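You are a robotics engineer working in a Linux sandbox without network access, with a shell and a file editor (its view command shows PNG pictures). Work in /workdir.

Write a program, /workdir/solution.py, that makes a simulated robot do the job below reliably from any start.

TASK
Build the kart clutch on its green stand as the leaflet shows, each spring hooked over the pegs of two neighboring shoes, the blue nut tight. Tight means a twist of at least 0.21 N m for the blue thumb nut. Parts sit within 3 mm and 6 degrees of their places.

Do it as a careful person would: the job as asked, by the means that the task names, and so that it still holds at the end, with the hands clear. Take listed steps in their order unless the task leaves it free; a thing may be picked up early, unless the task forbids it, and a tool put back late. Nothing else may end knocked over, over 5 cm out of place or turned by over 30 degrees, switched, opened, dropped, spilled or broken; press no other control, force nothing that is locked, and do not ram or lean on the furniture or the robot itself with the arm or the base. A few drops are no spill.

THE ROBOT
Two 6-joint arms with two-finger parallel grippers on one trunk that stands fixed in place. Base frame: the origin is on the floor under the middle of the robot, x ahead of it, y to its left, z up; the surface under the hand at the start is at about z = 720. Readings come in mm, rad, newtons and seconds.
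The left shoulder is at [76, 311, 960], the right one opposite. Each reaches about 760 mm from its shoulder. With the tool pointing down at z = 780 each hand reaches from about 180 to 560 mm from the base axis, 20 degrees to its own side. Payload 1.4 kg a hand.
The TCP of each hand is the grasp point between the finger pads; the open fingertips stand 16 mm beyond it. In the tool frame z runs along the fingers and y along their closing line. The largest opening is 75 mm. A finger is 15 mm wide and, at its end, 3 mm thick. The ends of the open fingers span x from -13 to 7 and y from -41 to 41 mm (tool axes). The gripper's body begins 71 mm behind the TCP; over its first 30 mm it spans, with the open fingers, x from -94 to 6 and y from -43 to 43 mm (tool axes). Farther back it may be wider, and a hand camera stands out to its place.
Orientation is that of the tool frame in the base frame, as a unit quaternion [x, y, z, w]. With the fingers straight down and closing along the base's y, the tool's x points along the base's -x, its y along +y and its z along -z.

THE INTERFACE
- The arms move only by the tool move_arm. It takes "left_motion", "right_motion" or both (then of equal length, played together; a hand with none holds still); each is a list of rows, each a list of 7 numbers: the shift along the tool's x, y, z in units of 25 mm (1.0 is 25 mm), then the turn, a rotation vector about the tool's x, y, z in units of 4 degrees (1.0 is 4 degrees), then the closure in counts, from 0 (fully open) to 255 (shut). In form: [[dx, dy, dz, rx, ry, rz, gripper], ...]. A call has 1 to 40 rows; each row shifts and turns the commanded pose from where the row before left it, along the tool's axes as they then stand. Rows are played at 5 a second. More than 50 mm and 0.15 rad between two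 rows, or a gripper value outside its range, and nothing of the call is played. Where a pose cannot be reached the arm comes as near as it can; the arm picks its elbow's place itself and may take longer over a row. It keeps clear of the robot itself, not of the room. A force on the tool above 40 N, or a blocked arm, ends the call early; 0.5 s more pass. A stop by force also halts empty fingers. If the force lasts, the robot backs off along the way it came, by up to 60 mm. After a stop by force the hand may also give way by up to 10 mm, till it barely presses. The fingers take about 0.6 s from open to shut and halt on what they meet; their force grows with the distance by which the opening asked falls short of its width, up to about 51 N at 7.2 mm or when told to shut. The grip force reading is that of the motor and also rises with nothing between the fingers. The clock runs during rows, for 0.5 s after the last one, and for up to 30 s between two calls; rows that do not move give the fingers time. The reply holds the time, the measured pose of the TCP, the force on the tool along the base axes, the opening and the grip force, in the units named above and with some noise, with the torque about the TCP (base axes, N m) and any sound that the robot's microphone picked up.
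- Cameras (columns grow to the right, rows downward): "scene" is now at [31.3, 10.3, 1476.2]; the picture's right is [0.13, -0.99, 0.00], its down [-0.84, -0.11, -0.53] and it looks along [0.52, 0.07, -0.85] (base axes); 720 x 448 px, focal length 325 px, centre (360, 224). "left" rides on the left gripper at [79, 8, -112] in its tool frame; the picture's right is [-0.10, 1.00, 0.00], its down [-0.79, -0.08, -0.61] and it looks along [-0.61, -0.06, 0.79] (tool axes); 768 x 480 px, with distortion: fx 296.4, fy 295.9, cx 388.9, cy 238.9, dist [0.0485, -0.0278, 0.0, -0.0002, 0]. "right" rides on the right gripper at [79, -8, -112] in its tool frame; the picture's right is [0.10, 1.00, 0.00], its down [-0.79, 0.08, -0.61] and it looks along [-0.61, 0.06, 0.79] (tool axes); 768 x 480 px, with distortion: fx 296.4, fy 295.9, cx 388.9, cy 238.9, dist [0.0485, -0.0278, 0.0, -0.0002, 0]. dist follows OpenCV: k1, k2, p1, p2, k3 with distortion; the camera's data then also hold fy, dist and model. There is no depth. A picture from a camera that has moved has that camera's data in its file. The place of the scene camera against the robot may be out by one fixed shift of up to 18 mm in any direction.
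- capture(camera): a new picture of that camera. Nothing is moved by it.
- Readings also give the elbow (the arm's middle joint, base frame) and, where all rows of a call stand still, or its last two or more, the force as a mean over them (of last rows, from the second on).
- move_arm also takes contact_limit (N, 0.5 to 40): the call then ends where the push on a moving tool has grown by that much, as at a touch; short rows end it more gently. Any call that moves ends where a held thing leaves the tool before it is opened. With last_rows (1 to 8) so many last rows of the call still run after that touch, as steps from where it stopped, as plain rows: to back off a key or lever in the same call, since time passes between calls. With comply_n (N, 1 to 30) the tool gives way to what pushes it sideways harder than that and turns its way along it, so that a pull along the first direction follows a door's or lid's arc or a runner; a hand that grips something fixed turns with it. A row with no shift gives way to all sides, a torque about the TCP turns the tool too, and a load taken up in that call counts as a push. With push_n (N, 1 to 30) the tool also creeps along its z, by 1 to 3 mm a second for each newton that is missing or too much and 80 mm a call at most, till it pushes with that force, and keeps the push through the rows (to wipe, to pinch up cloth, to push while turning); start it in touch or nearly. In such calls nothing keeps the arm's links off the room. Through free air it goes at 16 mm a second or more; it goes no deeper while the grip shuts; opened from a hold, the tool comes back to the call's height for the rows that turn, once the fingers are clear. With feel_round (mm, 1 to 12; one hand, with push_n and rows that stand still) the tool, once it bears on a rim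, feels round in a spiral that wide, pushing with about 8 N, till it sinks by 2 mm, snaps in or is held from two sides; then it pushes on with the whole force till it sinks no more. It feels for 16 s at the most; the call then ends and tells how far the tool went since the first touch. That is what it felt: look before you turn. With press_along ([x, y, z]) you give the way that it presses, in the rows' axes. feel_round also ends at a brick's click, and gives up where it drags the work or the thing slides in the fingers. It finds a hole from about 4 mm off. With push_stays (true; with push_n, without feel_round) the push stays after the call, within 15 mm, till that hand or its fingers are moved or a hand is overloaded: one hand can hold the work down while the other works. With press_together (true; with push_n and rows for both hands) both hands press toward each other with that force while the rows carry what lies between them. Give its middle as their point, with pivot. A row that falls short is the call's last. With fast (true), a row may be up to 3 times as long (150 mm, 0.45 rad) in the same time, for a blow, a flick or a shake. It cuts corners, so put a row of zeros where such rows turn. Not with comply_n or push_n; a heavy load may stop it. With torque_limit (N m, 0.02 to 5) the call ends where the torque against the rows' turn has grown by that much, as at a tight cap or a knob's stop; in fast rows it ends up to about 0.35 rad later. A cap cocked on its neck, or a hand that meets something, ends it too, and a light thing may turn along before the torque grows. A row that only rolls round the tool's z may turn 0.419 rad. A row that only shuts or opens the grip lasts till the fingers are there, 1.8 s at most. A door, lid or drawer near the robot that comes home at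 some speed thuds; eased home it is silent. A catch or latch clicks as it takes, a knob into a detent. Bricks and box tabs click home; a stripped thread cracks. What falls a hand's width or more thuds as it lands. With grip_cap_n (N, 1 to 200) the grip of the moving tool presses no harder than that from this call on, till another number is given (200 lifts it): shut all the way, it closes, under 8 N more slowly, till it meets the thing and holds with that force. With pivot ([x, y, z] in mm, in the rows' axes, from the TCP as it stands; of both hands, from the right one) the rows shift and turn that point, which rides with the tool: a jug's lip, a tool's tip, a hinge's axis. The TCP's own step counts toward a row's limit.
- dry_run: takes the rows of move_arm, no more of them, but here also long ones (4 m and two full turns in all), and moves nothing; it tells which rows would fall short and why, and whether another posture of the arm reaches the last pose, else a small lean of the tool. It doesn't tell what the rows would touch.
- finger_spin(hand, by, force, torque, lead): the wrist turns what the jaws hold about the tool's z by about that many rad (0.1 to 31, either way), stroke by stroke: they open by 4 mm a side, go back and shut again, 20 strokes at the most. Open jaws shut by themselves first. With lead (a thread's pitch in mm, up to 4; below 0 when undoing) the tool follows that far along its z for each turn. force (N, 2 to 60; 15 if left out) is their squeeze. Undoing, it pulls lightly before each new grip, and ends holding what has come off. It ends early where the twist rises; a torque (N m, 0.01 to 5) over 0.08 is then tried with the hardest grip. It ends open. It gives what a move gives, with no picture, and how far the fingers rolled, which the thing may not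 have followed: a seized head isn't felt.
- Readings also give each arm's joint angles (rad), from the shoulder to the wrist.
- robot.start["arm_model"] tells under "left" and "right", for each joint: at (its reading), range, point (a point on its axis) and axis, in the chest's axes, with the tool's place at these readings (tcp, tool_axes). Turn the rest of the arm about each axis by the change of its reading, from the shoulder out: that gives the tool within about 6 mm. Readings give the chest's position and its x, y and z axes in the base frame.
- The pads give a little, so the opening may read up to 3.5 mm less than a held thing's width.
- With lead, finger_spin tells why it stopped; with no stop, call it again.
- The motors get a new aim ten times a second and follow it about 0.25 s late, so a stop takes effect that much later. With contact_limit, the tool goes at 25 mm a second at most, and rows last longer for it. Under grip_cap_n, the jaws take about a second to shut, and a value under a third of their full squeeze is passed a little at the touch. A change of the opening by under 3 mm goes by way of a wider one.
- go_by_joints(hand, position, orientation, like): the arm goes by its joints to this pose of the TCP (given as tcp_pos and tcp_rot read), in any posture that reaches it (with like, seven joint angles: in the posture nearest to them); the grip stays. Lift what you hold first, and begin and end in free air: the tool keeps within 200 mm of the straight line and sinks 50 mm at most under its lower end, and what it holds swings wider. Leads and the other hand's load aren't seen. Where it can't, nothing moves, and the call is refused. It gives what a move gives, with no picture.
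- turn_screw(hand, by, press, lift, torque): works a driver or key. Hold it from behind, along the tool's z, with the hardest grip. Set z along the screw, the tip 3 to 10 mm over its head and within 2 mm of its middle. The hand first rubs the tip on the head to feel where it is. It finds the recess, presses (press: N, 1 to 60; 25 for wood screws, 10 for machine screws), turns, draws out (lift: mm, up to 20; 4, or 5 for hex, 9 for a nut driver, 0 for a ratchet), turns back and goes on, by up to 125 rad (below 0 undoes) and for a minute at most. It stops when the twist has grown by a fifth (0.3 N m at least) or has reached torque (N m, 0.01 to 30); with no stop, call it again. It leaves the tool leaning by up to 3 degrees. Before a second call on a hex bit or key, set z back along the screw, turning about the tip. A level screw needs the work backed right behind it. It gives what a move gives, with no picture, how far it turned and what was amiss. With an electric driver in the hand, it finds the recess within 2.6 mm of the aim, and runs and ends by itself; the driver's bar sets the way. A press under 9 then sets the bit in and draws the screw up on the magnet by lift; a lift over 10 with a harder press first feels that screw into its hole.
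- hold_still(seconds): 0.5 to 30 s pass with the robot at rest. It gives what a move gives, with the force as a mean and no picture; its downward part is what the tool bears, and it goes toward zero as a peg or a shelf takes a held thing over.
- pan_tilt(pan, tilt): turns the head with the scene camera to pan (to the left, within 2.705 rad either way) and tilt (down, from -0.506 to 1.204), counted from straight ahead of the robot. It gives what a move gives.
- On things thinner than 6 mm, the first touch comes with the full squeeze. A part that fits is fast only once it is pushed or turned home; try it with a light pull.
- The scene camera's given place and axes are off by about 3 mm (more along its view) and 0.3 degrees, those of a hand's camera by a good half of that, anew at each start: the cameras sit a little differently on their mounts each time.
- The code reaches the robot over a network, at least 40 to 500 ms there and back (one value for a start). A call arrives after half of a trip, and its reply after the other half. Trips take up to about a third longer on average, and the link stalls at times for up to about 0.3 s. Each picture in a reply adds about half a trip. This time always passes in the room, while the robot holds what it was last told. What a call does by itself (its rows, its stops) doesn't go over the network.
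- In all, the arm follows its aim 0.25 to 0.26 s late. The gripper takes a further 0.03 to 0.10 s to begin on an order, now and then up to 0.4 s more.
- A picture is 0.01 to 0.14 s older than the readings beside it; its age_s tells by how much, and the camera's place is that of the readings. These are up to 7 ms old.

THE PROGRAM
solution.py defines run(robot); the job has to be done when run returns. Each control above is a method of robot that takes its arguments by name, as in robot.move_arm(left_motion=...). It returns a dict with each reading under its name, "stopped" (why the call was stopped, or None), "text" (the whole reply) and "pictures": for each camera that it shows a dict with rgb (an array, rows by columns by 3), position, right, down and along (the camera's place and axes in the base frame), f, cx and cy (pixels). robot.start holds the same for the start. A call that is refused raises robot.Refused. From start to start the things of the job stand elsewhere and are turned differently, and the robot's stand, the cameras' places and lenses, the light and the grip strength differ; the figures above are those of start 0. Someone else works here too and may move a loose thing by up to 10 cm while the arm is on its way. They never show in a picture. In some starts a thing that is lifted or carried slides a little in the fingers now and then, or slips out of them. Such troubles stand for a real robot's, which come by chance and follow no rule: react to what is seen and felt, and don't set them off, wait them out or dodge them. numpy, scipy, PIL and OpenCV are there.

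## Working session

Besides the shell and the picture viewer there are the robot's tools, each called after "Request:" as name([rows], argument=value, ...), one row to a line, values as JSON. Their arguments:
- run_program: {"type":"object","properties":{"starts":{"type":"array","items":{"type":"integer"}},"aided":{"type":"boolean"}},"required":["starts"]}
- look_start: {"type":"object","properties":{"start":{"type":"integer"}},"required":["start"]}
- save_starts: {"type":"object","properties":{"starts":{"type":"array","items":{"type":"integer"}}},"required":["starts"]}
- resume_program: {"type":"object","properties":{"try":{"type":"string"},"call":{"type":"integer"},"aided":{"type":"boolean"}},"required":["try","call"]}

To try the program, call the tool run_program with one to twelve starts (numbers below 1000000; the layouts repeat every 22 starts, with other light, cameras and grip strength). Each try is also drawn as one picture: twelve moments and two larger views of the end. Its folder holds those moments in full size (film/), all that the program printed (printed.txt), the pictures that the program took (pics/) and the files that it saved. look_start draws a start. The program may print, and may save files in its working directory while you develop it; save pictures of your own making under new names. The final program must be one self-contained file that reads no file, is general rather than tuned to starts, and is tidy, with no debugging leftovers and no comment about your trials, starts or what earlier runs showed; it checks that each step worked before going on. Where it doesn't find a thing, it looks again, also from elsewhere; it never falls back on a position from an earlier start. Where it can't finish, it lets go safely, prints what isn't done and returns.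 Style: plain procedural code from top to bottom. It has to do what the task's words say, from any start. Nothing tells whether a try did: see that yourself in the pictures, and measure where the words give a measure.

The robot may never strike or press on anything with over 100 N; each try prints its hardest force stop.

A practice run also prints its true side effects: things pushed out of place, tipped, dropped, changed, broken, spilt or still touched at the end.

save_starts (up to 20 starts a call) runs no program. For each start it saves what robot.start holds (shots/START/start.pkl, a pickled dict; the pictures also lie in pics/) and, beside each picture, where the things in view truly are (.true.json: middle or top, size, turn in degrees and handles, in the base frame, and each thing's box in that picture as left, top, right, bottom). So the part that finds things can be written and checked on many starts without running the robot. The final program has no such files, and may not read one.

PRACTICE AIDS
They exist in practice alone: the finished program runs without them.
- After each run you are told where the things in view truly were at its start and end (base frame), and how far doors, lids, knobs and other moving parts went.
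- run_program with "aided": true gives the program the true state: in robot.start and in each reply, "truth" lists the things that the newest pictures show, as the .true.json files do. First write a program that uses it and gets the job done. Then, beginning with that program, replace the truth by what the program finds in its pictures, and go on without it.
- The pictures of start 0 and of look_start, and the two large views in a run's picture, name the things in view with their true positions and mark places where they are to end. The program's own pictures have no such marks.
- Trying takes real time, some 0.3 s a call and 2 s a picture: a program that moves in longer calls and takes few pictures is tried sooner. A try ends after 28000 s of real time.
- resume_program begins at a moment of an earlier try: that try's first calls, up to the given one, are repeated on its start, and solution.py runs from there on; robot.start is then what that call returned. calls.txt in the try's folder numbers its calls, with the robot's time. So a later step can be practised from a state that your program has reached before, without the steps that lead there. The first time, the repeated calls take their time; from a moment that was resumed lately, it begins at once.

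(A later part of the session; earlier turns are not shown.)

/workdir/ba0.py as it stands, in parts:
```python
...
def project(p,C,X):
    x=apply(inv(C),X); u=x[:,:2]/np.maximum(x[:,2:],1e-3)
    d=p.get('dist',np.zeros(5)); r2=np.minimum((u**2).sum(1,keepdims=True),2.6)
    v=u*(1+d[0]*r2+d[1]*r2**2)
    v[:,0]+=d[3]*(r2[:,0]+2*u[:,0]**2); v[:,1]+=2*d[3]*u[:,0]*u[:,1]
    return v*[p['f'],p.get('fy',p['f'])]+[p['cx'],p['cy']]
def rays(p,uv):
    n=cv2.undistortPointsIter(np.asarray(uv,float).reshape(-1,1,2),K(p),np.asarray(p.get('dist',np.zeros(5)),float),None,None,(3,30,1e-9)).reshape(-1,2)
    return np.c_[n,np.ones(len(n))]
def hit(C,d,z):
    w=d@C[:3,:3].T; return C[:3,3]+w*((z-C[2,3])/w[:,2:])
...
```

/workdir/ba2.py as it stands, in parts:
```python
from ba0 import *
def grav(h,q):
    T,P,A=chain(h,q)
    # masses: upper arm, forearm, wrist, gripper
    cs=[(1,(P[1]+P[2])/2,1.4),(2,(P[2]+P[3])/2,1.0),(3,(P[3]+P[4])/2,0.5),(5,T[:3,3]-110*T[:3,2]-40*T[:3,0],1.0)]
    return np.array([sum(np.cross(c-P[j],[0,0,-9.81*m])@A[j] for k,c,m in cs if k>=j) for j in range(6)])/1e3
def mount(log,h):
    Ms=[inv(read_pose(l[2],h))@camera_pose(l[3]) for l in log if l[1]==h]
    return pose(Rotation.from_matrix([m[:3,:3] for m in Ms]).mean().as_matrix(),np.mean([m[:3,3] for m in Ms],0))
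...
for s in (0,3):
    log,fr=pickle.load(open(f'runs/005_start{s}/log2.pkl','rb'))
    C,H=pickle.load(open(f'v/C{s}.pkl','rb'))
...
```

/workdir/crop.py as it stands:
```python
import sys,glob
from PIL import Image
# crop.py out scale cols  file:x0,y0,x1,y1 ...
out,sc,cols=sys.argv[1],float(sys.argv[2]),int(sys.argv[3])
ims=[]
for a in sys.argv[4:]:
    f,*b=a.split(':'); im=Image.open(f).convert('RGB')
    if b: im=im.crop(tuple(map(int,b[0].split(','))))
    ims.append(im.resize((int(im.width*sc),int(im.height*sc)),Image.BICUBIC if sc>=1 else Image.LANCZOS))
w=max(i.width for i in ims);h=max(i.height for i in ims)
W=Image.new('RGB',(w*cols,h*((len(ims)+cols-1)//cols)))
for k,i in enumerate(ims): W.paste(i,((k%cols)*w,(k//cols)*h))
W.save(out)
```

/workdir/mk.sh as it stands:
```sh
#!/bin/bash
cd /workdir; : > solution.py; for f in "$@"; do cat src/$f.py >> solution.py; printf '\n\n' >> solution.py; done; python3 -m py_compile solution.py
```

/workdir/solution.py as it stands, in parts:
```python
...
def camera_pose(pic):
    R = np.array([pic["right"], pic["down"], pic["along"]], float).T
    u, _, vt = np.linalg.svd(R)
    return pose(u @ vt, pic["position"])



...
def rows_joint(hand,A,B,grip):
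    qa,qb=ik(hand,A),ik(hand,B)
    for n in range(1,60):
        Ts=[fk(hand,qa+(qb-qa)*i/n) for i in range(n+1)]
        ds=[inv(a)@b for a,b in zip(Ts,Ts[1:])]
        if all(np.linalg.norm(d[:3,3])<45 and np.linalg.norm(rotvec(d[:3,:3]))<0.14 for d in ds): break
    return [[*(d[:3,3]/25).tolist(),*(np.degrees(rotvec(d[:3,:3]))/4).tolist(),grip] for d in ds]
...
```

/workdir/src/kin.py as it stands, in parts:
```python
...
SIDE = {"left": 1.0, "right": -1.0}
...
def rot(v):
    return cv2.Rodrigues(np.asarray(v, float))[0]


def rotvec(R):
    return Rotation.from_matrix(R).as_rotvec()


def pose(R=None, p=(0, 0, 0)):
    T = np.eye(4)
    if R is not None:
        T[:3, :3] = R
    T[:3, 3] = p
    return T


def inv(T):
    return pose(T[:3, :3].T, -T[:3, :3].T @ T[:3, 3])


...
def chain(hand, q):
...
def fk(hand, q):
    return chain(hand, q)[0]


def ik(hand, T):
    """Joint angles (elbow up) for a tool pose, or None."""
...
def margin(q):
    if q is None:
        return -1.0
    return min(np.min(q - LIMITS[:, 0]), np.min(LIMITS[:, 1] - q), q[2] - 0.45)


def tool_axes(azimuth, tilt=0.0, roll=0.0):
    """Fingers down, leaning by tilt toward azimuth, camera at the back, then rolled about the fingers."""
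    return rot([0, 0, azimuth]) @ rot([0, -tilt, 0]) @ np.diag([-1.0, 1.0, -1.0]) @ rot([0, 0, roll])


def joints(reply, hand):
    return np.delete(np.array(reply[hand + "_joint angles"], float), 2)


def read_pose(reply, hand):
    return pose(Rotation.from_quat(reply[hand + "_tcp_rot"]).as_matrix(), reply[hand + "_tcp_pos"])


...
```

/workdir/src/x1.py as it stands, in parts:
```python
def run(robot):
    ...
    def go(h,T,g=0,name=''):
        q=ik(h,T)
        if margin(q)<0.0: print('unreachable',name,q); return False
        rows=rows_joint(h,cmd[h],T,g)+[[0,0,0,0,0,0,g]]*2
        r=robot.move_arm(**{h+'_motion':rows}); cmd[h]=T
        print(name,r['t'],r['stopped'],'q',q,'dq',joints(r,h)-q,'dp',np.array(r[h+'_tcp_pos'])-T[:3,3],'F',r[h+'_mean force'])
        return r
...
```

```bash
cd /workdir; cat > t4.py <<'E'
import sys,pickle; sys.path.insert(0,'src')
from kin import *
src=open('ba2.py').read(); exec(src[src.index('def grav'):src.index('def mount')])
np.set_printoptions(precision=3,suppress=True,linewidth=170)
for s in (0,3):
    log,fr=pickle.load(open(f'runs/005_start{s}/log2.pkl','rb'))
    h='right';F=[f for f in fr if f[0]=='cal' and f[1]==h]
    tau=[];dq=[];G=[];mv=np.diff(np.array([F[0][2]]+[f[2] for f in F]),axis=0)
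    for f in F:
        q=joints(f[3],h);T,P,A=chain(h,q)
        J=np.r_[np.cross(A,T[:3,3]-P).T/1e3,A.T]
        tau.append(J.T@np.r_[f[3][h+'_mean force'],f[3][h+'_wrist_torque']]);dq.append(q-f[2]);G.append(grav(h,q))
    tau,dq,G=map(np.array,(tau,dq,G))
    for j in range(6):
        X=np.c_[dq[:,j],G[:,j],np.ones(len(F))];c=np.linalg.lstsq(X,tau[:,j],rcond=None)[0]
        k=abs(mv[:,j])>0.08;sg=np.sign(mv[k,j])
        X2=np.c_[sg,sg*abs(G[k,j]),G[k,j],np.ones(k.sum())];c2=np.linalg.lstsq(X2,dq[k,j]*1e3,rcond=None)[0]
        print(j,'tau~dq,G,1',c,'res',(tau[:,j]-X@c).std().round(3),' dq~sg,sg|G|,G,1',c2,(dq[k,j]*1e3-X2@c2).std().round(2),'G',G[:,j].min().round(2),G[:,j].max().round(2))
E
python3 t4.py
cat > src/x3.py <<'E'
SURVEY=[(300,480,930,-5,0,0),(480,470,930,30,-20,0),(450,350,900,15,70,0),(520,280,930,35,0,10),(320,290,920,-5,-60,0),(400,150,900,5,-90,-10),(500,80,930,30,10,0),(300,60,920,-5,30,10),(380,100,880,20,80,0)]
def survey_pose(h,x,y,z,tilt,roll,lean):
    s=SIDE[h];az=math.atan2(s*(y-300),x-60)
    return pose(tool_axes(az,math.radians(tilt))@rot([math.radians(lean)*s,0,0])@rot([0,0,math.radians(roll)*s]),[x,y*s,z])
def qrows(h,qs,grip):
    Ts=[fk(h,q) for q in qs];ds=[inv(a)@b for a,b in zip(Ts,Ts[1:])]
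    return [[*(d[:3,3]/25).tolist(),*(np.degrees(rotvec(d[:3,:3]))/4).tolist(),grip] for d in ds]
def run(robot):
    cmd={h:read_pose(robot.start,h) for h in SIDE}
    log=[];fr=[];scene=[]
    def go(h,T,g=0,name='',still=2):
        q=ik(h,T)
        rows=rows_joint(h,cmd[h],T,g)+[[0,0,0,0,0,0,g]]*still
        r=robot.move_arm(**{h+'_motion':rows}); cmd[h]=T
        r.pop('truth',None)
        if 'short' in r['text'] or r['stopped']: print(name,h,q,r['text'])
        return r
    def play(h,qs,name,goal):
        r=robot.move_arm(**{h+'_motion':qrows(h,[ik(h,cmd[h])]+list(qs),0)}); cmd[h]=fk(h,qs[-1]); r.pop('truth',None)
        fr.append((name,goal,qs[-1],r)); return r
    park={h:survey_pose(h,220,560,960,0,0,0) for h in SIDE}
    for h in SIDE: go(h,park[h])
    for pan,tilt in ((0.1,1.0),):
        robot.pan_tilt(pan=pan,tilt=tilt);p=robot.capture(camera='scene');scene.append((p['pictures']['scene'],p['truth']))
    for h in SIDE:
        for v in SURVEY:
            T=survey_pose(h,*v);r=go(h,T);p=robot.capture(camera=h)
            log.append(('cal',h,r,p['pictures'][h],p['truth'],ik(h,T)))
        if h=='left':
            T0=survey_pose(h,450,100,870,10,0,0);b=np.array([5,20,17,14,11,14])*1e-3
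            def at(dx,dy,dz): return ik(h,pose(None,[dx,dy,dz])@T0)
            go(h,fk(h,at(0,0,30)))
            sg=np.sign(at(0,0,0)-at(0,0,10))*[0,1,1,1,0,0]
            for dx,dy in ((0,0),(0,0),(0,0),(1,0),(0,0),(0,1)):
                lat=np.array([1,0,0,0,1,1])
                up=[at(dx,dy,z)-b*sg-2*b*lat for z in (10,20,25,25)]
                dn=[at(dx,dy,z)+b*sg+b*lat for z in (25,20,15,10,5,0,0)]
                play(h,up+dn,'stroke',at(dx,dy,0))
            for z in (-2,-4,-6,-8,-10): play(h,[at(0,1,z)+b*sg+b*lat]*2,'step',at(0,1,z))
            for amps in ([1.5,1.4,1.3,1.2,1.1,1,.9,.8],np.repeat([1.3,1.2,1.1,1,.9,.8],2),[2.2,2.1,2,1.9,1.8,1.7,1.6,1.5,1.4,1.3,1.2,1.1,1,.9]):
                for d in ((0,0,0),(2,0,0),(2,2,0),(0,0,-2),(0,0,0)):
                    sign=[(-1)**(i//2 if len(amps)==12 else i) for i in range(len(amps))]
                    q=at(*d);play(h,[q+b*a*s_*[1,1,-1,1,1,1] for a,s_ in zip(amps,sign)]+[q],'dither%d'%len(amps),q)
        go(h,park[h])
    pickle.dump((log,fr,scene),open('log3.pkl','wb'))
E
./mk.sh kin x_common x3; python3 -c "
exec(open('solution.py').read())
for v in SURVEY+[(220,560,960,0,0,0),(450,100,900,10,0,0)]: q=ik('left',survey_pose('left',*v));print(q,margin(q))"
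```

```text
0 tau~dq,G,1 [44.552  0.    -0.087] res 0.285  dq~sg,sg|G|,G,1 [-4.488  0.     0.     2.198] 3.41 G 0.0 0.0
1 tau~dq,G,1 [-17.97    0.156  -0.826] res 0.379  dq~sg,sg|G|,G,1 [-11.221  -1.205   0.458  -1.265] 2.73 G 0.44 12.32
2 tau~dq,G,1 [118.641   0.942  -4.559] res 0.619  dq~sg,sg|G|,G,1 [-17.936   0.271  -5.238  27.496] 4.13 G 4.28 5.42
3 tau~dq,G,1 [-45.108  -0.493   0.404] res 1.288  dq~sg,sg|G|,G,1 [-11.714  -6.404  -0.565   1.164] 3.77 G -0.42 0.85
4 tau~dq,G,1 [ 6.095  0.063 -0.035] res 0.161  dq~sg,sg|G|,G,1 [ -9.672 -29.443  -3.513   1.482] 1.94 G -0.17 0.11
5 tau~dq,G,1 [ 5.007 -9.856  0.013] res 0.171  dq~sg,sg|G|,G,1 [ -12.802 -122.504  129.813    1.704] 2.04 G -0.01 0.02
0 tau~dq,G,1 [38.912  0.    -0.021] res 0.348  dq~sg,sg|G|,G,1 [-4.179  0.     0.     1.435] 4.42 G 0.0 0.0
1 tau~dq,G,1 [-22.325   0.15   -0.821] res 0.342  dq~sg,sg|G|,G,1 [ 7.335 -3.535 -0.504  7.65 ] 5.8 G 0.3 12.26
2 tau~dq,G,1 [102.407   0.196  -1.758] res 0.933  dq~sg,sg|G|,G,1 [-27.249   2.161  -4.652  31.693] 6.96 G 4.29 5.45
3 tau~dq,G,1 [-41.145  -0.391   0.15 ] res 1.323  dq~sg,sg|G|,G,1 [-12.695 -14.483  -2.485  -5.753] 6.72 G -0.41 0.85
4 tau~dq,G,1 [10.483 -0.441 -0.052] res 0.185  dq~sg,sg|G|,G,1 [ -8.527 -26.697  13.742   0.587] 3.23 G -0.17 0.11
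5 tau~dq,G,1 [ 5.35  -9.549  0.027] res 0.178  dq~sg,sg|G|,G,1 [ -14.357 -412.072  -69.599    0.434] 4.4 G -0.01 0.02
[-0.644  0.371  1.601  1.257  1.571  0.   ] 0.27818126336890336
[-0.422  0.392  1.599  0.627  1.552  0.317] 0.9077229845239463
[-0.015  0.334  1.772  0.775  1.6   -1.113] 0.7595991508511146
[-0.028  0.371  1.662  0.51   1.356 -0.06 ] 1.0254986764495266
[-0.089  0.157  1.908  1.164  1.582  0.92 ] 0.37140697292239255
[0.375 0.333 1.739 0.975 1.742 1.53 ] 0.5291473052435012
[ 0.481  0.552  1.359  0.708  1.579 -0.16 ] 0.8273760742986223
[ 0.767  0.509  1.434  1.289  1.398 -0.542] 0.24582292868221933
[ 0.69   0.221  2.037  0.537  1.616 -1.273] 0.786372436356271
[-1.019  0.297  1.562  1.283  1.571  0.   ] 0.25243458944175035
[0.474 0.692 1.195 1.081 1.571 0.   ] 0.4544871618409958
```

Request:
run_program(starts=[1,2,5,11,14,17], aided=true)

```text
start 1: the program ran to its end; ended at 148 s after 69 calls; force stops 0; side effects: none; picture: runs/006_start1/film.png
truly, at the start (base frame, mm): black spacer middle [481.0, 612.0, 724.0], turned 101.0 degrees; drive plate middle [563.0, 324.0, 729.0], turned 25.0 degrees; clutch shoe middle [518.0, -308.0, 732.0], turned 53.0 degrees; brass weight middle [361.0, 86.0, 732.0], turned 114.0 degrees; red spring middle [435.0, -167.0, 735.0], turned -97.0 degrees; clutch shoe middle [320.0, -154.0, 732.0], turned 0.0 degrees; brass weight middle [390.0, -186.0, 725.0], turned 82.0 degrees; red spring middle [484.0, -173.0, 735.0], turned -97.0 degrees; clutch shoe middle [414.0, 1.0, 732.0], turned -7.0 degrees; brass weight middle [601.0, -232.0, 736.0], turned -168.0 degrees; red spring middle [534.0, -179.0, 735.0], turned -97.0 degrees; clutch shoe middle [521.0, -1.0, 732.0], turned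 -84.0 degrees; brass weight middle [695.0, -248.0, 732.0], turned -94.0 degrees; red spring middle [583.0, -185.0, 735.0], turned -97.0 degrees; bronze bush middle [282.0, 535.0, 740.0], turned -161.0 degrees; gold grease guard middle [498.0, 461.0, 725.0], turned 81.0 degrees
truly, at the end (base frame, mm): black spacer middle [481.0, 612.0, 724.0], turned 101.0 degrees; drive plate middle [563.0, 324.0, 729.0], turned 25.0 degrees; clutch shoe middle [518.0, -308.0, 732.0], turned 53.0 degrees; brass weight middle [361.0, 86.0, 732.0], turned 114.0 degrees; red spring middle [435.0, -167.0, 735.0], turned -97.0 degrees; clutch shoe middle [320.0, -154.0, 732.0], turned 0.0 degrees; brass weight middle [390.0, -186.0, 725.0], turned 82.0 degrees; red spring middle [484.0, -173.0, 735.0], turned -97.0 degrees; clutch shoe middle [414.0, 1.0, 732.0], turned -7.0 degrees; brass weight middle [601.0, -232.0, 736.0], turned -168.0 degrees; red spring middle [534.0, -179.0, 735.0], turned -97.0 degrees; clutch shoe middle [521.0, -1.0, 732.0], turned -84.0 degrees; brass weight middle [695.0, -248.0, 732.0], turned -94.0 degrees; red spring middle [583.0, -185.0, 735.0], turned -97.0 degrees; bronze bush middle [282.0, 535.0, 740.0], turned -161.0 degrees; gold grease guard middle [498.0, 461.0, 725.0], turned 81.0 degrees

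start 2: the program ran to its end; ended at 140 s after 69 calls; force stops 0; side effects: none; picture: runs/006_start2/film.png
truly, at the start (base frame, mm): black spacer middle [353.0, 403.0, 724.0], turned 67.0 degrees; drive plate middle [322.0, 27.0, 729.0], turned 35.0 degrees; clutch shoe middle [550.0, -88.0, 732.0], turned -153.0 degrees; brass weight middle [563.0, -283.0, 736.0], turned -44.0 degrees; red spring middle [408.0, -232.0, 735.0], turned -89.0 degrees; clutch shoe middle [441.0, -101.0, 732.0], turned -15.0 degrees; red spring middle [458.0, -232.0, 735.0], turned -89.0 degrees; clutch shoe middle [435.0, -6.0, 732.0], turned 160.0 degrees; brass weight middle [634.0, -371.0, 732.0], turned -180.0 degrees; red spring middle [508.0, -231.0, 735.0], turned -89.0 degrees; clutch shoe middle [311.0, -139.0, 732.0], turned 170.0 degrees; red spring middle [558.0, -231.0, 735.0], turned -89.0 degrees; bronze bush middle [453.0, 478.0, 740.0], turned -125.0 degrees; gold grease guard middle [389.0, 266.0, 725.0], turned 138.0 degrees; clutch drum middle [609.0, 55.0, 745.0], turned 28.0 degrees; thrust washer middle [483.0, -279.0, 733.0], turned -89.0 degrees
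truly, at the end (base frame, mm): black spacer middle [353.0, 403.0, 724.0], turned 67.0 degrees; drive plate middle [322.0, 27.0, 729.0], turned 35.0 degrees; clutch shoe middle [550.0, -88.0, 732.0], turned -153.0 degrees; brass weight middle [563.0, -283.0, 736.0], turned -44.0 degrees; red spring middle [408.0, -232.0, 735.0], turned -89.0 degrees; clutch shoe middle [441.0, -101.0, 732.0], turned -15.0 degrees; brass weight middle [647.0, -94.0, 732.0], turned -25.0 degrees; red spring middle [458.0, -232.0, 735.0], turned -89.0 degrees; clutch shoe middle [435.0, -6.0, 732.0], turned 160.0 degrees; brass weight middle [634.0, -371.0, 732.0], turned -180.0 degrees; red spring middle [508.0, -231.0, 735.0], turned -89.0 degrees; clutch shoe middle [311.0, -139.0, 732.0], turned 170.0 degrees; brass weight middle [623.0, -278.0, 732.0], turned 138.0 degrees; red spring middle [558.0, -231.0, 735.0], turned -89.0 degrees; bronze bush middle [453.0, 478.0, 740.0], turned -125.0 degrees; gold grease guard middle [389.0, 266.0, 725.0], turned 138.0 degrees

start 5: the program ran to its end; ended at 145 s after 69 calls; force stops 0; side effects: none; picture: runs/006_start5/film.png
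truly, at the start (base frame, mm): black spacer middle [424.0, 318.0, 724.0], turned -102.0 degrees; drive plate middle [295.0, 137.0, 729.0], turned -157.0 degrees; clutch shoe middle [442.0, -108.0, 732.0], turned 66.0 degrees; red spring middle [415.0, -295.0, 735.0], turned -90.0 degrees; clutch shoe middle [435.0, -446.0, 732.0], turned 164.0 degrees; brass weight middle [706.0, -368.0, 732.0], turned -20.0 degrees; red spring middle [465.0, -295.0, 735.0], turned -90.0 degrees; clutch shoe middle [580.0, -98.0, 732.0], turned 109.0 degrees; brass weight middle [619.0, -21.0, 732.0], turned 38.0 degrees; red spring middle [515.0, -295.0, 735.0], turned -90.0 degrees; clutch shoe middle [246.0, -241.0, 732.0], turned -148.0 degrees; brass weight middle [376.0, -119.0, 732.0], turned 139.0 degrees; red spring middle [565.0, -295.0, 735.0], turned -90.0 degrees; bronze bush middle [545.0, 1.0, 740.0], turned 87.0 degrees; gold grease guard middle [267.0, 340.0, 725.0], turned -109.0 degrees; clutch drum middle [610.0, 178.0, 745.0], turned -137.0 degrees
truly, at the end (base frame, mm): black spacer middle [424.0, 318.0, 724.0], turned -102.0 degrees; drive plate middle [295.0, 137.0, 729.0], turned -157.0 degrees; clutch shoe middle [442.0, -108.0, 732.0], turned 66.0 degrees; brass weight middle [616.0, -152.0, 732.0], turned -26.0 degrees; red spring middle [415.0, -295.0, 735.0], turned -90.0 degrees; clutch shoe middle [435.0, -446.0, 732.0], turned 164.0 degrees; brass weight middle [706.0, -368.0, 732.0], turned -20.0 degrees; red spring middle [465.0, -295.0, 735.0], turned -90.0 degrees; clutch shoe middle [580.0, -98.0, 732.0], turned 109.0 degrees; brass weight middle [619.0, -21.0, 732.0], turned 38.0 degrees; red spring middle [515.0, -295.0, 735.0],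 turned -90.0 degrees; clutch shoe middle [246.0, -241.0, 732.0], turned -148.0 degrees; brass weight middle [376.0, -119.0, 732.0], turned 139.0 degrees; red spring middle [565.0, -295.0, 735.0], turned -90.0 degrees; bronze bush middle [545.0, 1.0, 740.0], turned 87.0 degrees; gold grease guard middle [267.0, 340.0, 725.0], turned -109.0 degrees

start 11: the program ran to its end; ended at 150 s after 69 calls; force stops 0; side effects: none; picture: runs/006_start11/film.png
truly, at the start (base frame, mm): black spacer middle [658.0, 224.0, 724.0], turned -175.0 degrees; drive plate middle [290.0, 125.0, 729.0], turned -69.0 degrees; clutch shoe middle [409.0, 182.0, 732.0], turned 86.0 degrees; brass weight middle [693.0, -251.0, 732.0], turned 77.0 degrees; red spring middle [428.0, -255.0, 735.0], turned -74.0 degrees; clutch shoe middle [243.0, -215.0, 732.0], turned 85.0 degrees; brass weight middle [444.0, -49.0, 732.0], turned 141.0 degrees; red spring middle [476.0, -240.0, 735.0], turned -74.0 degrees; clutch shoe middle [596.0, -94.0, 732.0], turned 67.0 degrees; brass weight middle [698.0, -330.0, 732.0], turned 120.0 degrees; red spring middle [524.0, -226.0, 735.0], turned -74.0 degrees; clutch shoe middle [328.0, -32.0, 732.0], turned -50.0 degrees; brass weight middle [264.0, -33.0, 732.0], turned 147.0 degrees; red spring middle [572.0, -212.0, 735.0], turned -74.0 degrees; bronze bush middle [379.0, 276.0, 740.0], turned 135.0 degrees; gold grease guard middle [518.0, 323.0, 725.0], turned -86.0 degrees
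truly, at the end (base frame, mm): black spacer middle [658.0, 224.0, 724.0], turned -175.0 degrees; drive plate middle [290.0, 125.0, 729.0], turned -69.0 degrees; clutch shoe middle [409.0, 182.0, 732.0], turned 86.0 degrees; brass weight middle [693.0, -251.0, 732.0], turned 77.0 degrees; red spring middle [428.0, -255.0, 735.0], turned -74.0 degrees; clutch shoe middle [243.0, -215.0, 732.0], turned 85.0 degrees; brass weight middle [444.0, -49.0, 732.0], turned 141.0 degrees; red spring middle [476.0, -240.0, 735.0], turned -74.0 degrees; clutch shoe middle [596.0, -94.0, 732.0], turned 67.0 degrees; brass weight middle [698.0, -330.0, 732.0], turned 120.0 degrees; red spring middle [524.0, -226.0, 735.0], turned -74.0 degrees; clutch shoe middle [328.0, -32.0, 732.0], turned -50.0 degrees; brass weight middle [264.0, -33.0, 732.0], turned 147.0 degrees; red spring middle [572.0, -212.0, 735.0], turned -74.0 degrees; bronze bush middle [379.0, 276.0, 740.0], turned 135.0 degrees; gold grease guard middle [518.0, 323.0, 725.0], turned -86.0 degrees

start 14: the program ran to its end; ended at 162 s after 69 calls; force stops 0; side effects: none; picture: runs/006_start14/film.png
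truly, at the start (base frame, mm): black spacer middle [476.0, 109.0, 724.0], turned 142.0 degrees; drive plate middle [330.0, 251.0, 729.0], turned -66.0 degrees; clutch shoe middle [349.0, -195.0, 732.0], turned 153.0 degrees; brass weight middle [569.0, -286.0, 732.0], turned 112.0 degrees; red spring middle [325.0, -385.0, 735.0], turned -85.0 degrees; clutch shoe middle [542.0, -227.0, 732.0], turned 21.0 degrees; brass weight middle [628.0, -107.0, 732.0], turned 22.0 degrees; red spring middle [374.0, -381.0, 735.0], turned -85.0 degrees; clutch shoe middle [585.0, 72.0, 732.0], turned 43.0 degrees; brass weight middle [528.0, -156.0, 732.0], turned 18.0 degrees; red spring middle [424.0, -377.0, 735.0], turned -85.0 degrees; clutch shoe middle [761.0, -312.0, 732.0], turned -24.0 degrees; brass weight middle [405.0, -245.0, 732.0], turned -31.0 degrees; red spring middle [474.0, -372.0, 735.0], turned -85.0 degrees; bronze bush middle [329.0, 42.0, 740.0], turned 177.0 degrees; gold grease guard middle [585.0, 364.0, 725.0], turned 138.0 degrees
truly, at the end (base frame, mm): black spacer middle [476.0, 109.0, 724.0], turned 142.0 degrees; drive plate middle [330.0, 251.0, 729.0], turned -66.0 degrees; clutch shoe middle [349.0, -195.0, 732.0], turned 153.0 degrees; brass weight middle [569.0, -286.0, 732.0], turned 112.0 degrees; red spring middle [325.0, -385.0, 735.0], turned -85.0 degrees; clutch shoe middle [542.0, -227.0, 732.0], turned 21.0 degrees; brass weight middle [628.0, -107.0, 732.0], turned 22.0 degrees; red spring middle [374.0, -381.0, 735.0], turned -85.0 degrees; clutch shoe middle [585.0, 72.0, 732.0], turned 43.0 degrees; brass weight middle [528.0, -156.0, 732.0], turned 18.0 degrees; red spring middle [424.0, -377.0, 735.0], turned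 -85.0 degrees; clutch shoe middle [761.0, -312.0, 732.0], turned -24.0 degrees; brass weight middle [405.0, -245.0, 732.0], turned -31.0 degrees; red spring middle [474.0, -372.0, 735.0], turned -85.0 degrees; bronze bush middle [329.0, 42.0, 740.0], turned 177.0 degrees; gold grease guard middle [585.0, 364.0, 725.0], turned 138.0 degrees

start 17: the program ran to its end; ended at 151 s after 69 calls; force stops 0; side effects: none; picture: runs/006_start17/film.png
truly, at the start (base frame, mm): black spacer middle [438.0, 403.0, 724.0], turned -156.0 degrees; drive plate middle [675.0, -13.0, 729.0], turned -7.0 degrees; clutch shoe middle [517.0, -180.0, 732.0], turned -19.0 degrees; red spring middle [479.0, -360.0, 735.0], turned -100.0 degrees; clutch shoe middle [673.0, -238.0, 732.0], turned 128.0 degrees; red spring middle [528.0, -369.0, 735.0], turned -100.0 degrees; clutch shoe middle [288.0, -219.0, 732.0], turned 153.0 degrees; brass weight middle [499.0, -276.0, 725.0], turned 169.0 degrees; red spring middle [577.0, -378.0, 735.0], turned -100.0 degrees; clutch shoe middle [506.0, -535.0, 732.0], turned 163.0 degrees; red spring middle [626.0, -387.0, 735.0], turned -100.0 degrees; bronze bush middle [550.0, 272.0, 740.0], turned 171.0 degrees; gold grease guard middle [630.0, 197.0, 725.0], turned -1.0 degrees; clutch drum middle [466.0, 78.0, 745.0], turned -35.0 degrees; thrust washer middle [544.0, -421.0, 733.0], turned -100.0 degrees; blue thumb nut middle [414.0, 264.0, 728.0], turned 20.0 degrees
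truly, at the end (base frame, mm): black spacer middle [438.0, 403.0, 724.0], turned -156.0 degrees; drive plate middle [675.0, -13.0, 729.0], turned -7.0 degrees; clutch shoe middle [517.0, -180.0, 732.0], turned -19.0 degrees; brass weight middle [601.0, -193.0, 732.0], turned -1.0 degrees; red spring middle [479.0, -360.0, 735.0], turned -100.0 degrees; clutch shoe middle [673.0, -238.0, 732.0], turned 128.0 degrees; red spring middle [528.0, -369.0, 735.0], turned -100.0 degrees; clutch shoe middle [288.0, -219.0, 732.0], turned 153.0 degrees; brass weight middle [499.0, -276.0, 725.0], turned 169.0 degrees; red spring middle [577.0, -378.0, 735.0], turned -100.0 degrees; clutch shoe middle [506.0, -535.0, 732.0], turned 163.0 degrees; brass weight middle [628.0, -183.0, 732.0], turned 144.0 degrees; red spring middle [626.0, -387.0, 735.0], turned -100.0 degrees; bronze bush middle [550.0, 272.0, 740.0], turned 171.0 degrees; gold grease guard middle [630.0, 197.0, 725.0], turned -1.0 degrees; clutch drum middle [466.0, 78.0, 745.0], turned -35.0 degrees
```

```bash
cd /workdir; ls -l --time-style=full-iso runs/006*/log3.pkl; cat > t5.py <<'E'
import sys,pickle,glob; sys.path.insert(0,'src')
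from kin import *
np.set_printoptions(precision=1,suppress=True,linewidth=200)
for f in sorted(glob.glob('runs/006*/log3.pkl')):
    log,fr,scene=pickle.load(open(f,'rb'));print(f)
    for nm in ('stroke','step','dither8','dither12','dither14'):
        print(' ',nm,*[np.array(r['left_tcp_pos'])-fk('left',g)[:3,3] for n,g,c,r in fr if n==nm])
E
python3 t5.py
```

```text
-rw-r--r-- 1 agent agent 21018247 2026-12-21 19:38:26.539843744 +0000 runs/006_start1/log3.pkl
-rw-r--r-- 1 agent agent 21018123 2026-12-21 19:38:48.083844853 +0000 runs/006_start11/log3.pkl
-rw-r--r-- 1 agent agent 21018070 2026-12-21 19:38:29.479843895 +0000 runs/006_start14/log3.pkl
-rw-r--r-- 1 agent agent 21018192 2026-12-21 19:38:47.175844807 +0000 runs/006_start17/log3.pkl
-rw-r--r-- 1 agent agent 21017290 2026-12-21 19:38:22.303843526 +0000 runs/006_start2/log3.pkl
-rw-r--r-- 1 agent agent 21018263 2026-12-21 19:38:22.675843545 +0000 runs/006_start5/log3.pkl
runs/006_start1/log3.pkl
  stroke [-2.6  0.3  2.3] [-2.   0.   1.6] [-1.1  0.   1.8] [-0.2  0.8  1.2] [ 0.9  0.1 -0.2] [-0.2  0.7 -0.3]
  step [-0.2  0.9 -0.4] [-1.2  1.4 -0.9] [-0.7  0.8  0.3] [-0.8  1.   1.6] [-0.4  0.7  1.7]
  dither8 [-0.3  1.5 -3.7] [-0.9  1.6 -1.7] [-0.4  0.7 -1.4] [-0.7  1.7 -1. ] [-0.8  1.6 -2.5]
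  dither12 [-0.5  1.6 -1.9] [-0.3  1.4  0.6] [-0.   0.5  0.8] [-0.5  1.1 -0. ] [ 0.2  1.2 -1.5]
  dither14 [-0.6  1.  -1.3] [-0.6  1.6  0.5] [-0.5  0.1 -0.6] [-1.4  1.4 -3. ] [-1.5  1.1 -3.8]
runs/006_start11/log3.pkl
  stroke [-1.5 -0.6  0.6] [-1.  -0.6 -0.8] [-0.1 -0.8  1. ] [-0.9  0.4  0.8] [-0.   0.4  1. ] [-0.7 -0.2  0.1]
  step [-0.  -0.9  1.4] [-0.1 -0.3  1.8] [-0.2 -0.5  1.6] [-0.8 -0.2  1.6] [-0.8 -0.1  1.2]
  dither8 [-1.3  1.3 -3.7] [-1.   1.1 -1.5] [-0.  -0.6  0.2] [-1.   1.1 -1.1] [-0.9  1.2 -3. ]
  dither12 [-0.6  0.6 -2.6] [-0.6  0.7 -0.7] [-1.8  0.6 -3.2] [-0.6  1.1 -2.1] [-0.9  0.9 -3.3]
  dither14 [-1.   0.9 -3.1] [-0.7  0.7 -0.7] [-0.4 -0.5 -0.5] [-0.4  0.4 -1.7] [-0.9  0.7 -3.5]
runs/006_start14/log3.pkl
  stroke [-2.  -0.8  0.4] [-1.1 -0.9  1.3] [-0.4 -1.1  0.6] [-2.1 -0.4  0. ] [-1.1 -0.1 -2.4] [-0.2 -0.5 -0.7]
  step [-0.1 -0.4 -0.5] [-0.3 -0.3 -0.5] [ 0.1 -1.2  1.1] [-0.5 -0.8  0.6] [ 0.3 -0.7  1.6]
  dither8 [ 0.7  0.2 -2.6] [-2.1  1.1 -3.5] [-2.6 -0.1 -3.8] [-0.5  0.8 -2. ] [-0.   1.2 -3.8]
  dither12 [-1.   0.7 -2.8] [-1.2  0.7 -1.2] [-1.3  0.8 -3. ] [ 0.1  0.9 -2.2] [-0.6  1.3 -2.2]
  dither14 [-0.8  1.5 -4.3] [-1.7  1.6 -2.8] [-0.9 -0.  -2. ] [-0.9  0.9 -2.3] [-1.3  1.2 -3.8]
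runs/006_start17/log3.pkl
  stroke [-2.9 -0.6  0.9] [-1.8 -0.3  0.4] [-1.3 -0.8  1.6] [-1.5 -0.1 -0.6] [-0.3 -0.2  1.1] [-0.6  0.3  1.3]
  step [-0.7  0.2  0.6] [ 0.2 -0.5  1. ] [ 0.2 -0.4  0.4] [-0.6  0.  -0.3] [-0.7  0.2 -1.1]
  dither8 [-2.   2.3 -6.1] [-1.1  1.9 -1.7] [-0.6  0.6 -1.5] [-0.   1.4 -0.7] [-0.4  1.4 -2.6]
  dither12 [-1.2  1.5 -2.9] [-0.2  1.   0.3] [-0.2 -0.4  0.3] [-0.7  1.2 -2.5] [-1.8  2.  -4.4]
  dither14 [-2.1  1.8 -4.8] [-0.7  0.6 -1. ] [-1.3 -0.1 -2.5] [-0.4  1.  -1.6] [-0.9  1.1 -2.9]
runs/006_start2/log3.pkl
  stroke [ 0.1 -1.5  1.4] [ 0.8 -1.3  1.4] [-1.  -0.5 -0.7] [-0.1 -0.2  2.1] [-1.5  1.  -1.5] [-1.4 -0.1 -1.5]
  step [-0.5 -0.6 -0.1] [-0.3 -1.  -0. ] [-0.1 -1.   1. ] [-0.9 -0.4 -0.1] [-0.8 -0.3  0.2]
  dither8 [-1.4  1.6 -3.7] [0.5 0.5 2. ] [ 0.5 -0.3  1.9] [0.4 0.9 0.8] [-0.3  0.9 -0.7]
  dither12 [-1.   1.2 -2.7] [0.2 0.  0.5] [-0.8  0.2 -1.7] [ 1.1  0.3 -0.9] [ 0.3  0.4 -1.3]
  dither14 [-1.   1.5 -4.2] [-0.2  0.7 -1.4] [-1.4  0.3 -3.1] [ 0.1  1.2 -2.5] [-0.1  1.1 -3.4]
runs/006_start5/log3.pkl
  stroke [-1.4 -0.7  0.6] [-1.  -1.4  1.4] [-1.4 -0.5 -0.9] [-1.7  0.3 -0.5] [-1.  -0.1 -0.2] [-0.9 -0.4 -1.6]
  step [-1.  -0.2 -1.5] [-1.5 -0.1 -1.3] [-0.6 -0.7  0.4] [ 0.  -0.7  1.1] [-0.6 -0.6  0.7]
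  dither8 [-0.5  0.7 -4.1] [-1.9  0.7 -2.9] [-1.2 -0.2 -1.9] [ 0.1  0.6 -0.7] [ 0.2  0.8 -2.7]
  dither12 [-0.8  0.7 -2.9] [0.2 0.4 0.1] [-1.   0.1 -2.4] [-0.4  1.4 -2.1] [-0.4  1.3 -3. ]
  dither14 [-0.7  1.4 -3.5] [-0.1  0.9 -0.1] [-1.   0.2 -2.2] [-0.5  1.  -2. ] [-0.4  1.2 -3.3]
```

```bash
cd /workdir
cat > t6.py <<'E'
from ba0 import *
for s in range(20):
    st=pickle.load(open(f'shots/{s}/start.pkl','rb'));p=st['pictures']['scene'];C=camera_pose(p)
    im=p['rgb'].astype(float);m=(im[...,1]>im[...,0]*1.15)&(im[...,1]>im[...,2]*1.0)&(im[...,1]>40)
    v,u=np.nonzero(m);X=hit(C,rays(p,np.c_[u,v]),730);k=(X[:,0]<660)&(X[:,0]>250)&(abs(X[:,1])<350)
    X=X[k];med=np.median(X,0);X=X[np.linalg.norm(X-med,axis=1)<110]
    r=cv2.minAreaRect(X[:,:2].astype(np.float32));c=np.array(r[0])
    print(s,c.round(),np.round(r[1]),round(r[2]),'L',np.linalg.norm(c-[60,300]).round(),'R',np.linalg.norm(c-[60,-300]).round())
E
python3 t6.py
```

```text
0 [466. 100.] [128. 131.] 90 L 452.0 R 570.0
1 [470. 155.] [132. 128.] 0 L 435.0 R 612.0
2 [464. 105.] [129. 132.] 90 L 448.0 R 572.0
3 [473.  52.] [129. 132.] 90 L 482.0 R 543.0
4 [468.  -1.] [127. 131.] 89 L 507.0 R 506.0
5 [463.  45.] [126. 133.] 86 L 477.0 R 531.0
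6 [469. 160.] [130. 129.] 0 L 432.0 R 616.0
7 [466.  98.] [132. 101.] 1 L 453.0 R 568.0
8 [512. 149.] [132. 129.] 0 L 477.0 R 638.0
9 [469.  -1.] [129. 127.] 0 L 508.0 R 507.0
10 [457.  51.] [125. 127.] 0 L 468.0 R 530.0
11 [466.  44.] [121. 125.] 88 L 480.0 R 533.0
12 [461. 154.] [125. 106.] 4 L 426.0 R 605.0
13 [471. 109.] [127. 128.] 89 L 453.0 R 580.0
14 [459.  -6.] [130. 131.] 89 L 502.0 R 495.0
15 [469. 110.] [133. 132.] 1 L 451.0 R 579.0
16 [521.  84.] [108. 129.] 90 L 509.0 R 600.0
17 [516. -45.] [131. 127.] 1 L 572.0 R 522.0
18 [463.  97.] [131. 132.] 89 L 451.0 R 566.0
19 [465.   1.] [124. 127.] 90 L 503.0 R 504.0
```

```bash
cd /workdir; cat > t7.py <<'E'
from ba0 import *
import glob
from PIL import Image
tiles=[]
for f in sorted(glob.glob('runs/006*/log3.pkl')):
    log,fr,scene=pickle.load(open(f,'rb'))
    for h in SIDE:
        L=[l for l in log if l[1]==h]
        Ms=[inv(read_pose(l[2],h))@camera_pose(l[3]) for l in L]
        M=pose(Rotation.from_matrix([m[:3,:3] for m in Ms]).mean().as_matrix(),np.mean([m[:3,3] for m in Ms],0))
        g=np.median([l[3]['rgb'][...,0] for l in L],0)
        tips=[]
        for u0,u1 in ((285,345),(445,505)):
            w=g[170:230,u0:u1];m=w<(np.median(w[:10])+np.percentile(w,5))/2
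            v,u=np.nonzero(m);k=v<v.min()+6;tips+=[u[k].mean()+u0,v.min()+170]
        pr=project(L[0][3],M,np.array([[7,-39,16],[7,39,16.]])).ravel()
        print(f[9:16],h,M[:3,3],rotvec(M[:3,:3])*1e3,'seen',np.array(tips),'seen-pred',tips-pr)
E
python3 t7.py
```

```text
start1/ left [  79.49    8.64 -113.41] [-496.11 -547.58 1601.88] seen [306.04 206.   466.11 192.  ] seen-pred [-2.54  3.83  0.42  3.4 ]
start1/ right [  79.17   -7.61 -112.79] [-533.23 -483.67 1415.81] seen [304.9  189.   468.08 203.  ] seen-pred [-4.85  0.5   0.35  0.9 ]
start11 left [  78.39    6.79 -112.89] [-496.96 -547.53 1602.08] seen [304.92 205.   469.04 191.  ] seen-pred [-6.36  4.62 -0.77  4.44]
start11 right [  78.52   -7.94 -112.59] [-533.96 -484.71 1416.1 ] seen [311.8  189.   469.53 203.  ] seen-pred [1.44 1.73 0.59 2.13]
start14 left [  79.11    6.97 -113.11] [-496.37 -547.56 1600.52] seen [310.76 202.   470.19 188.  ] seen-pred [-0.64  0.63  0.94  0.09]
start14 right [  78.97   -7.98 -112.46] [-533.71 -484.08 1414.99] seen [311.14 198.   466.76 211.  ] seen-pred [ 0.83  9.71 -1.9   8.98]
start17 left [  79.41    8.15 -113.26] [-496.43 -546.3  1601.49] seen [309.46 203.   470.71 188.  ] seen-pred [ 0.34  0.73  4.25 -0.73]
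start17 right [  79.14   -7.63 -112.76] [-532.96 -482.52 1416.27] seen [307.16 191.   467.73 204.  ] seen-pred [-2.44  2.2   0.11  1.67]
start2/ left [  78.52    8.38 -112.77] [-496.93 -547.67 1601.98] seen [305.27 206.   465.71 192.  ] seen-pred [-2.9   5.04 -0.81  4.79]
start2/ right [  78.85   -7.57 -112.58] [-534.03 -484.44 1416.21] seen [311.98 191.   490.67 170.  ] seen-pred [  2.42   3.14  22.7  -31.42]
start5/ left [  79.54    7.48 -112.99] [-496.76 -547.79 1601.17] seen [309.38 204.   472.73 190.  ] seen-pred [-1.22  1.72  4.54  1.25]
start5/ right [  79.05   -7.87 -112.6 ] [-534.18 -483.52 1414.89] seen [343.14 183.   464.91 202.  ] seen-pred [33.21 -5.27 -3.22  0.01]
```

```bash
cd /workdir; cat > t8.py <<'E'
from ba0 import *
import glob
T=[]
for f in sorted(glob.glob('runs/006*/log3.pkl')):
    log,fr,scene=pickle.load(open(f,'rb'))
    p=scene[0][0];C=camera_pose(p)
    xs,ys=np.meshgrid(np.arange(830,130,-2.),np.arange(700,-700,-2.),indexing='ij')
    uv=project(p,C,np.c_[xs.ravel(),ys.ravel(),np.full(xs.size,725)]).astype(np.float32)
    T.append(cv2.remap(p['rgb'],uv[:,0].reshape(xs.shape),uv[:,1].reshape(xs.shape),cv2.INTER_CUBIC))
cv2.imwrite('v/a.png',np.vstack([np.hstack(T[i:i+2]) for i in (0,2,4)])[...,::-1])
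E
python3 t8.py
```

```text
(no output)
```

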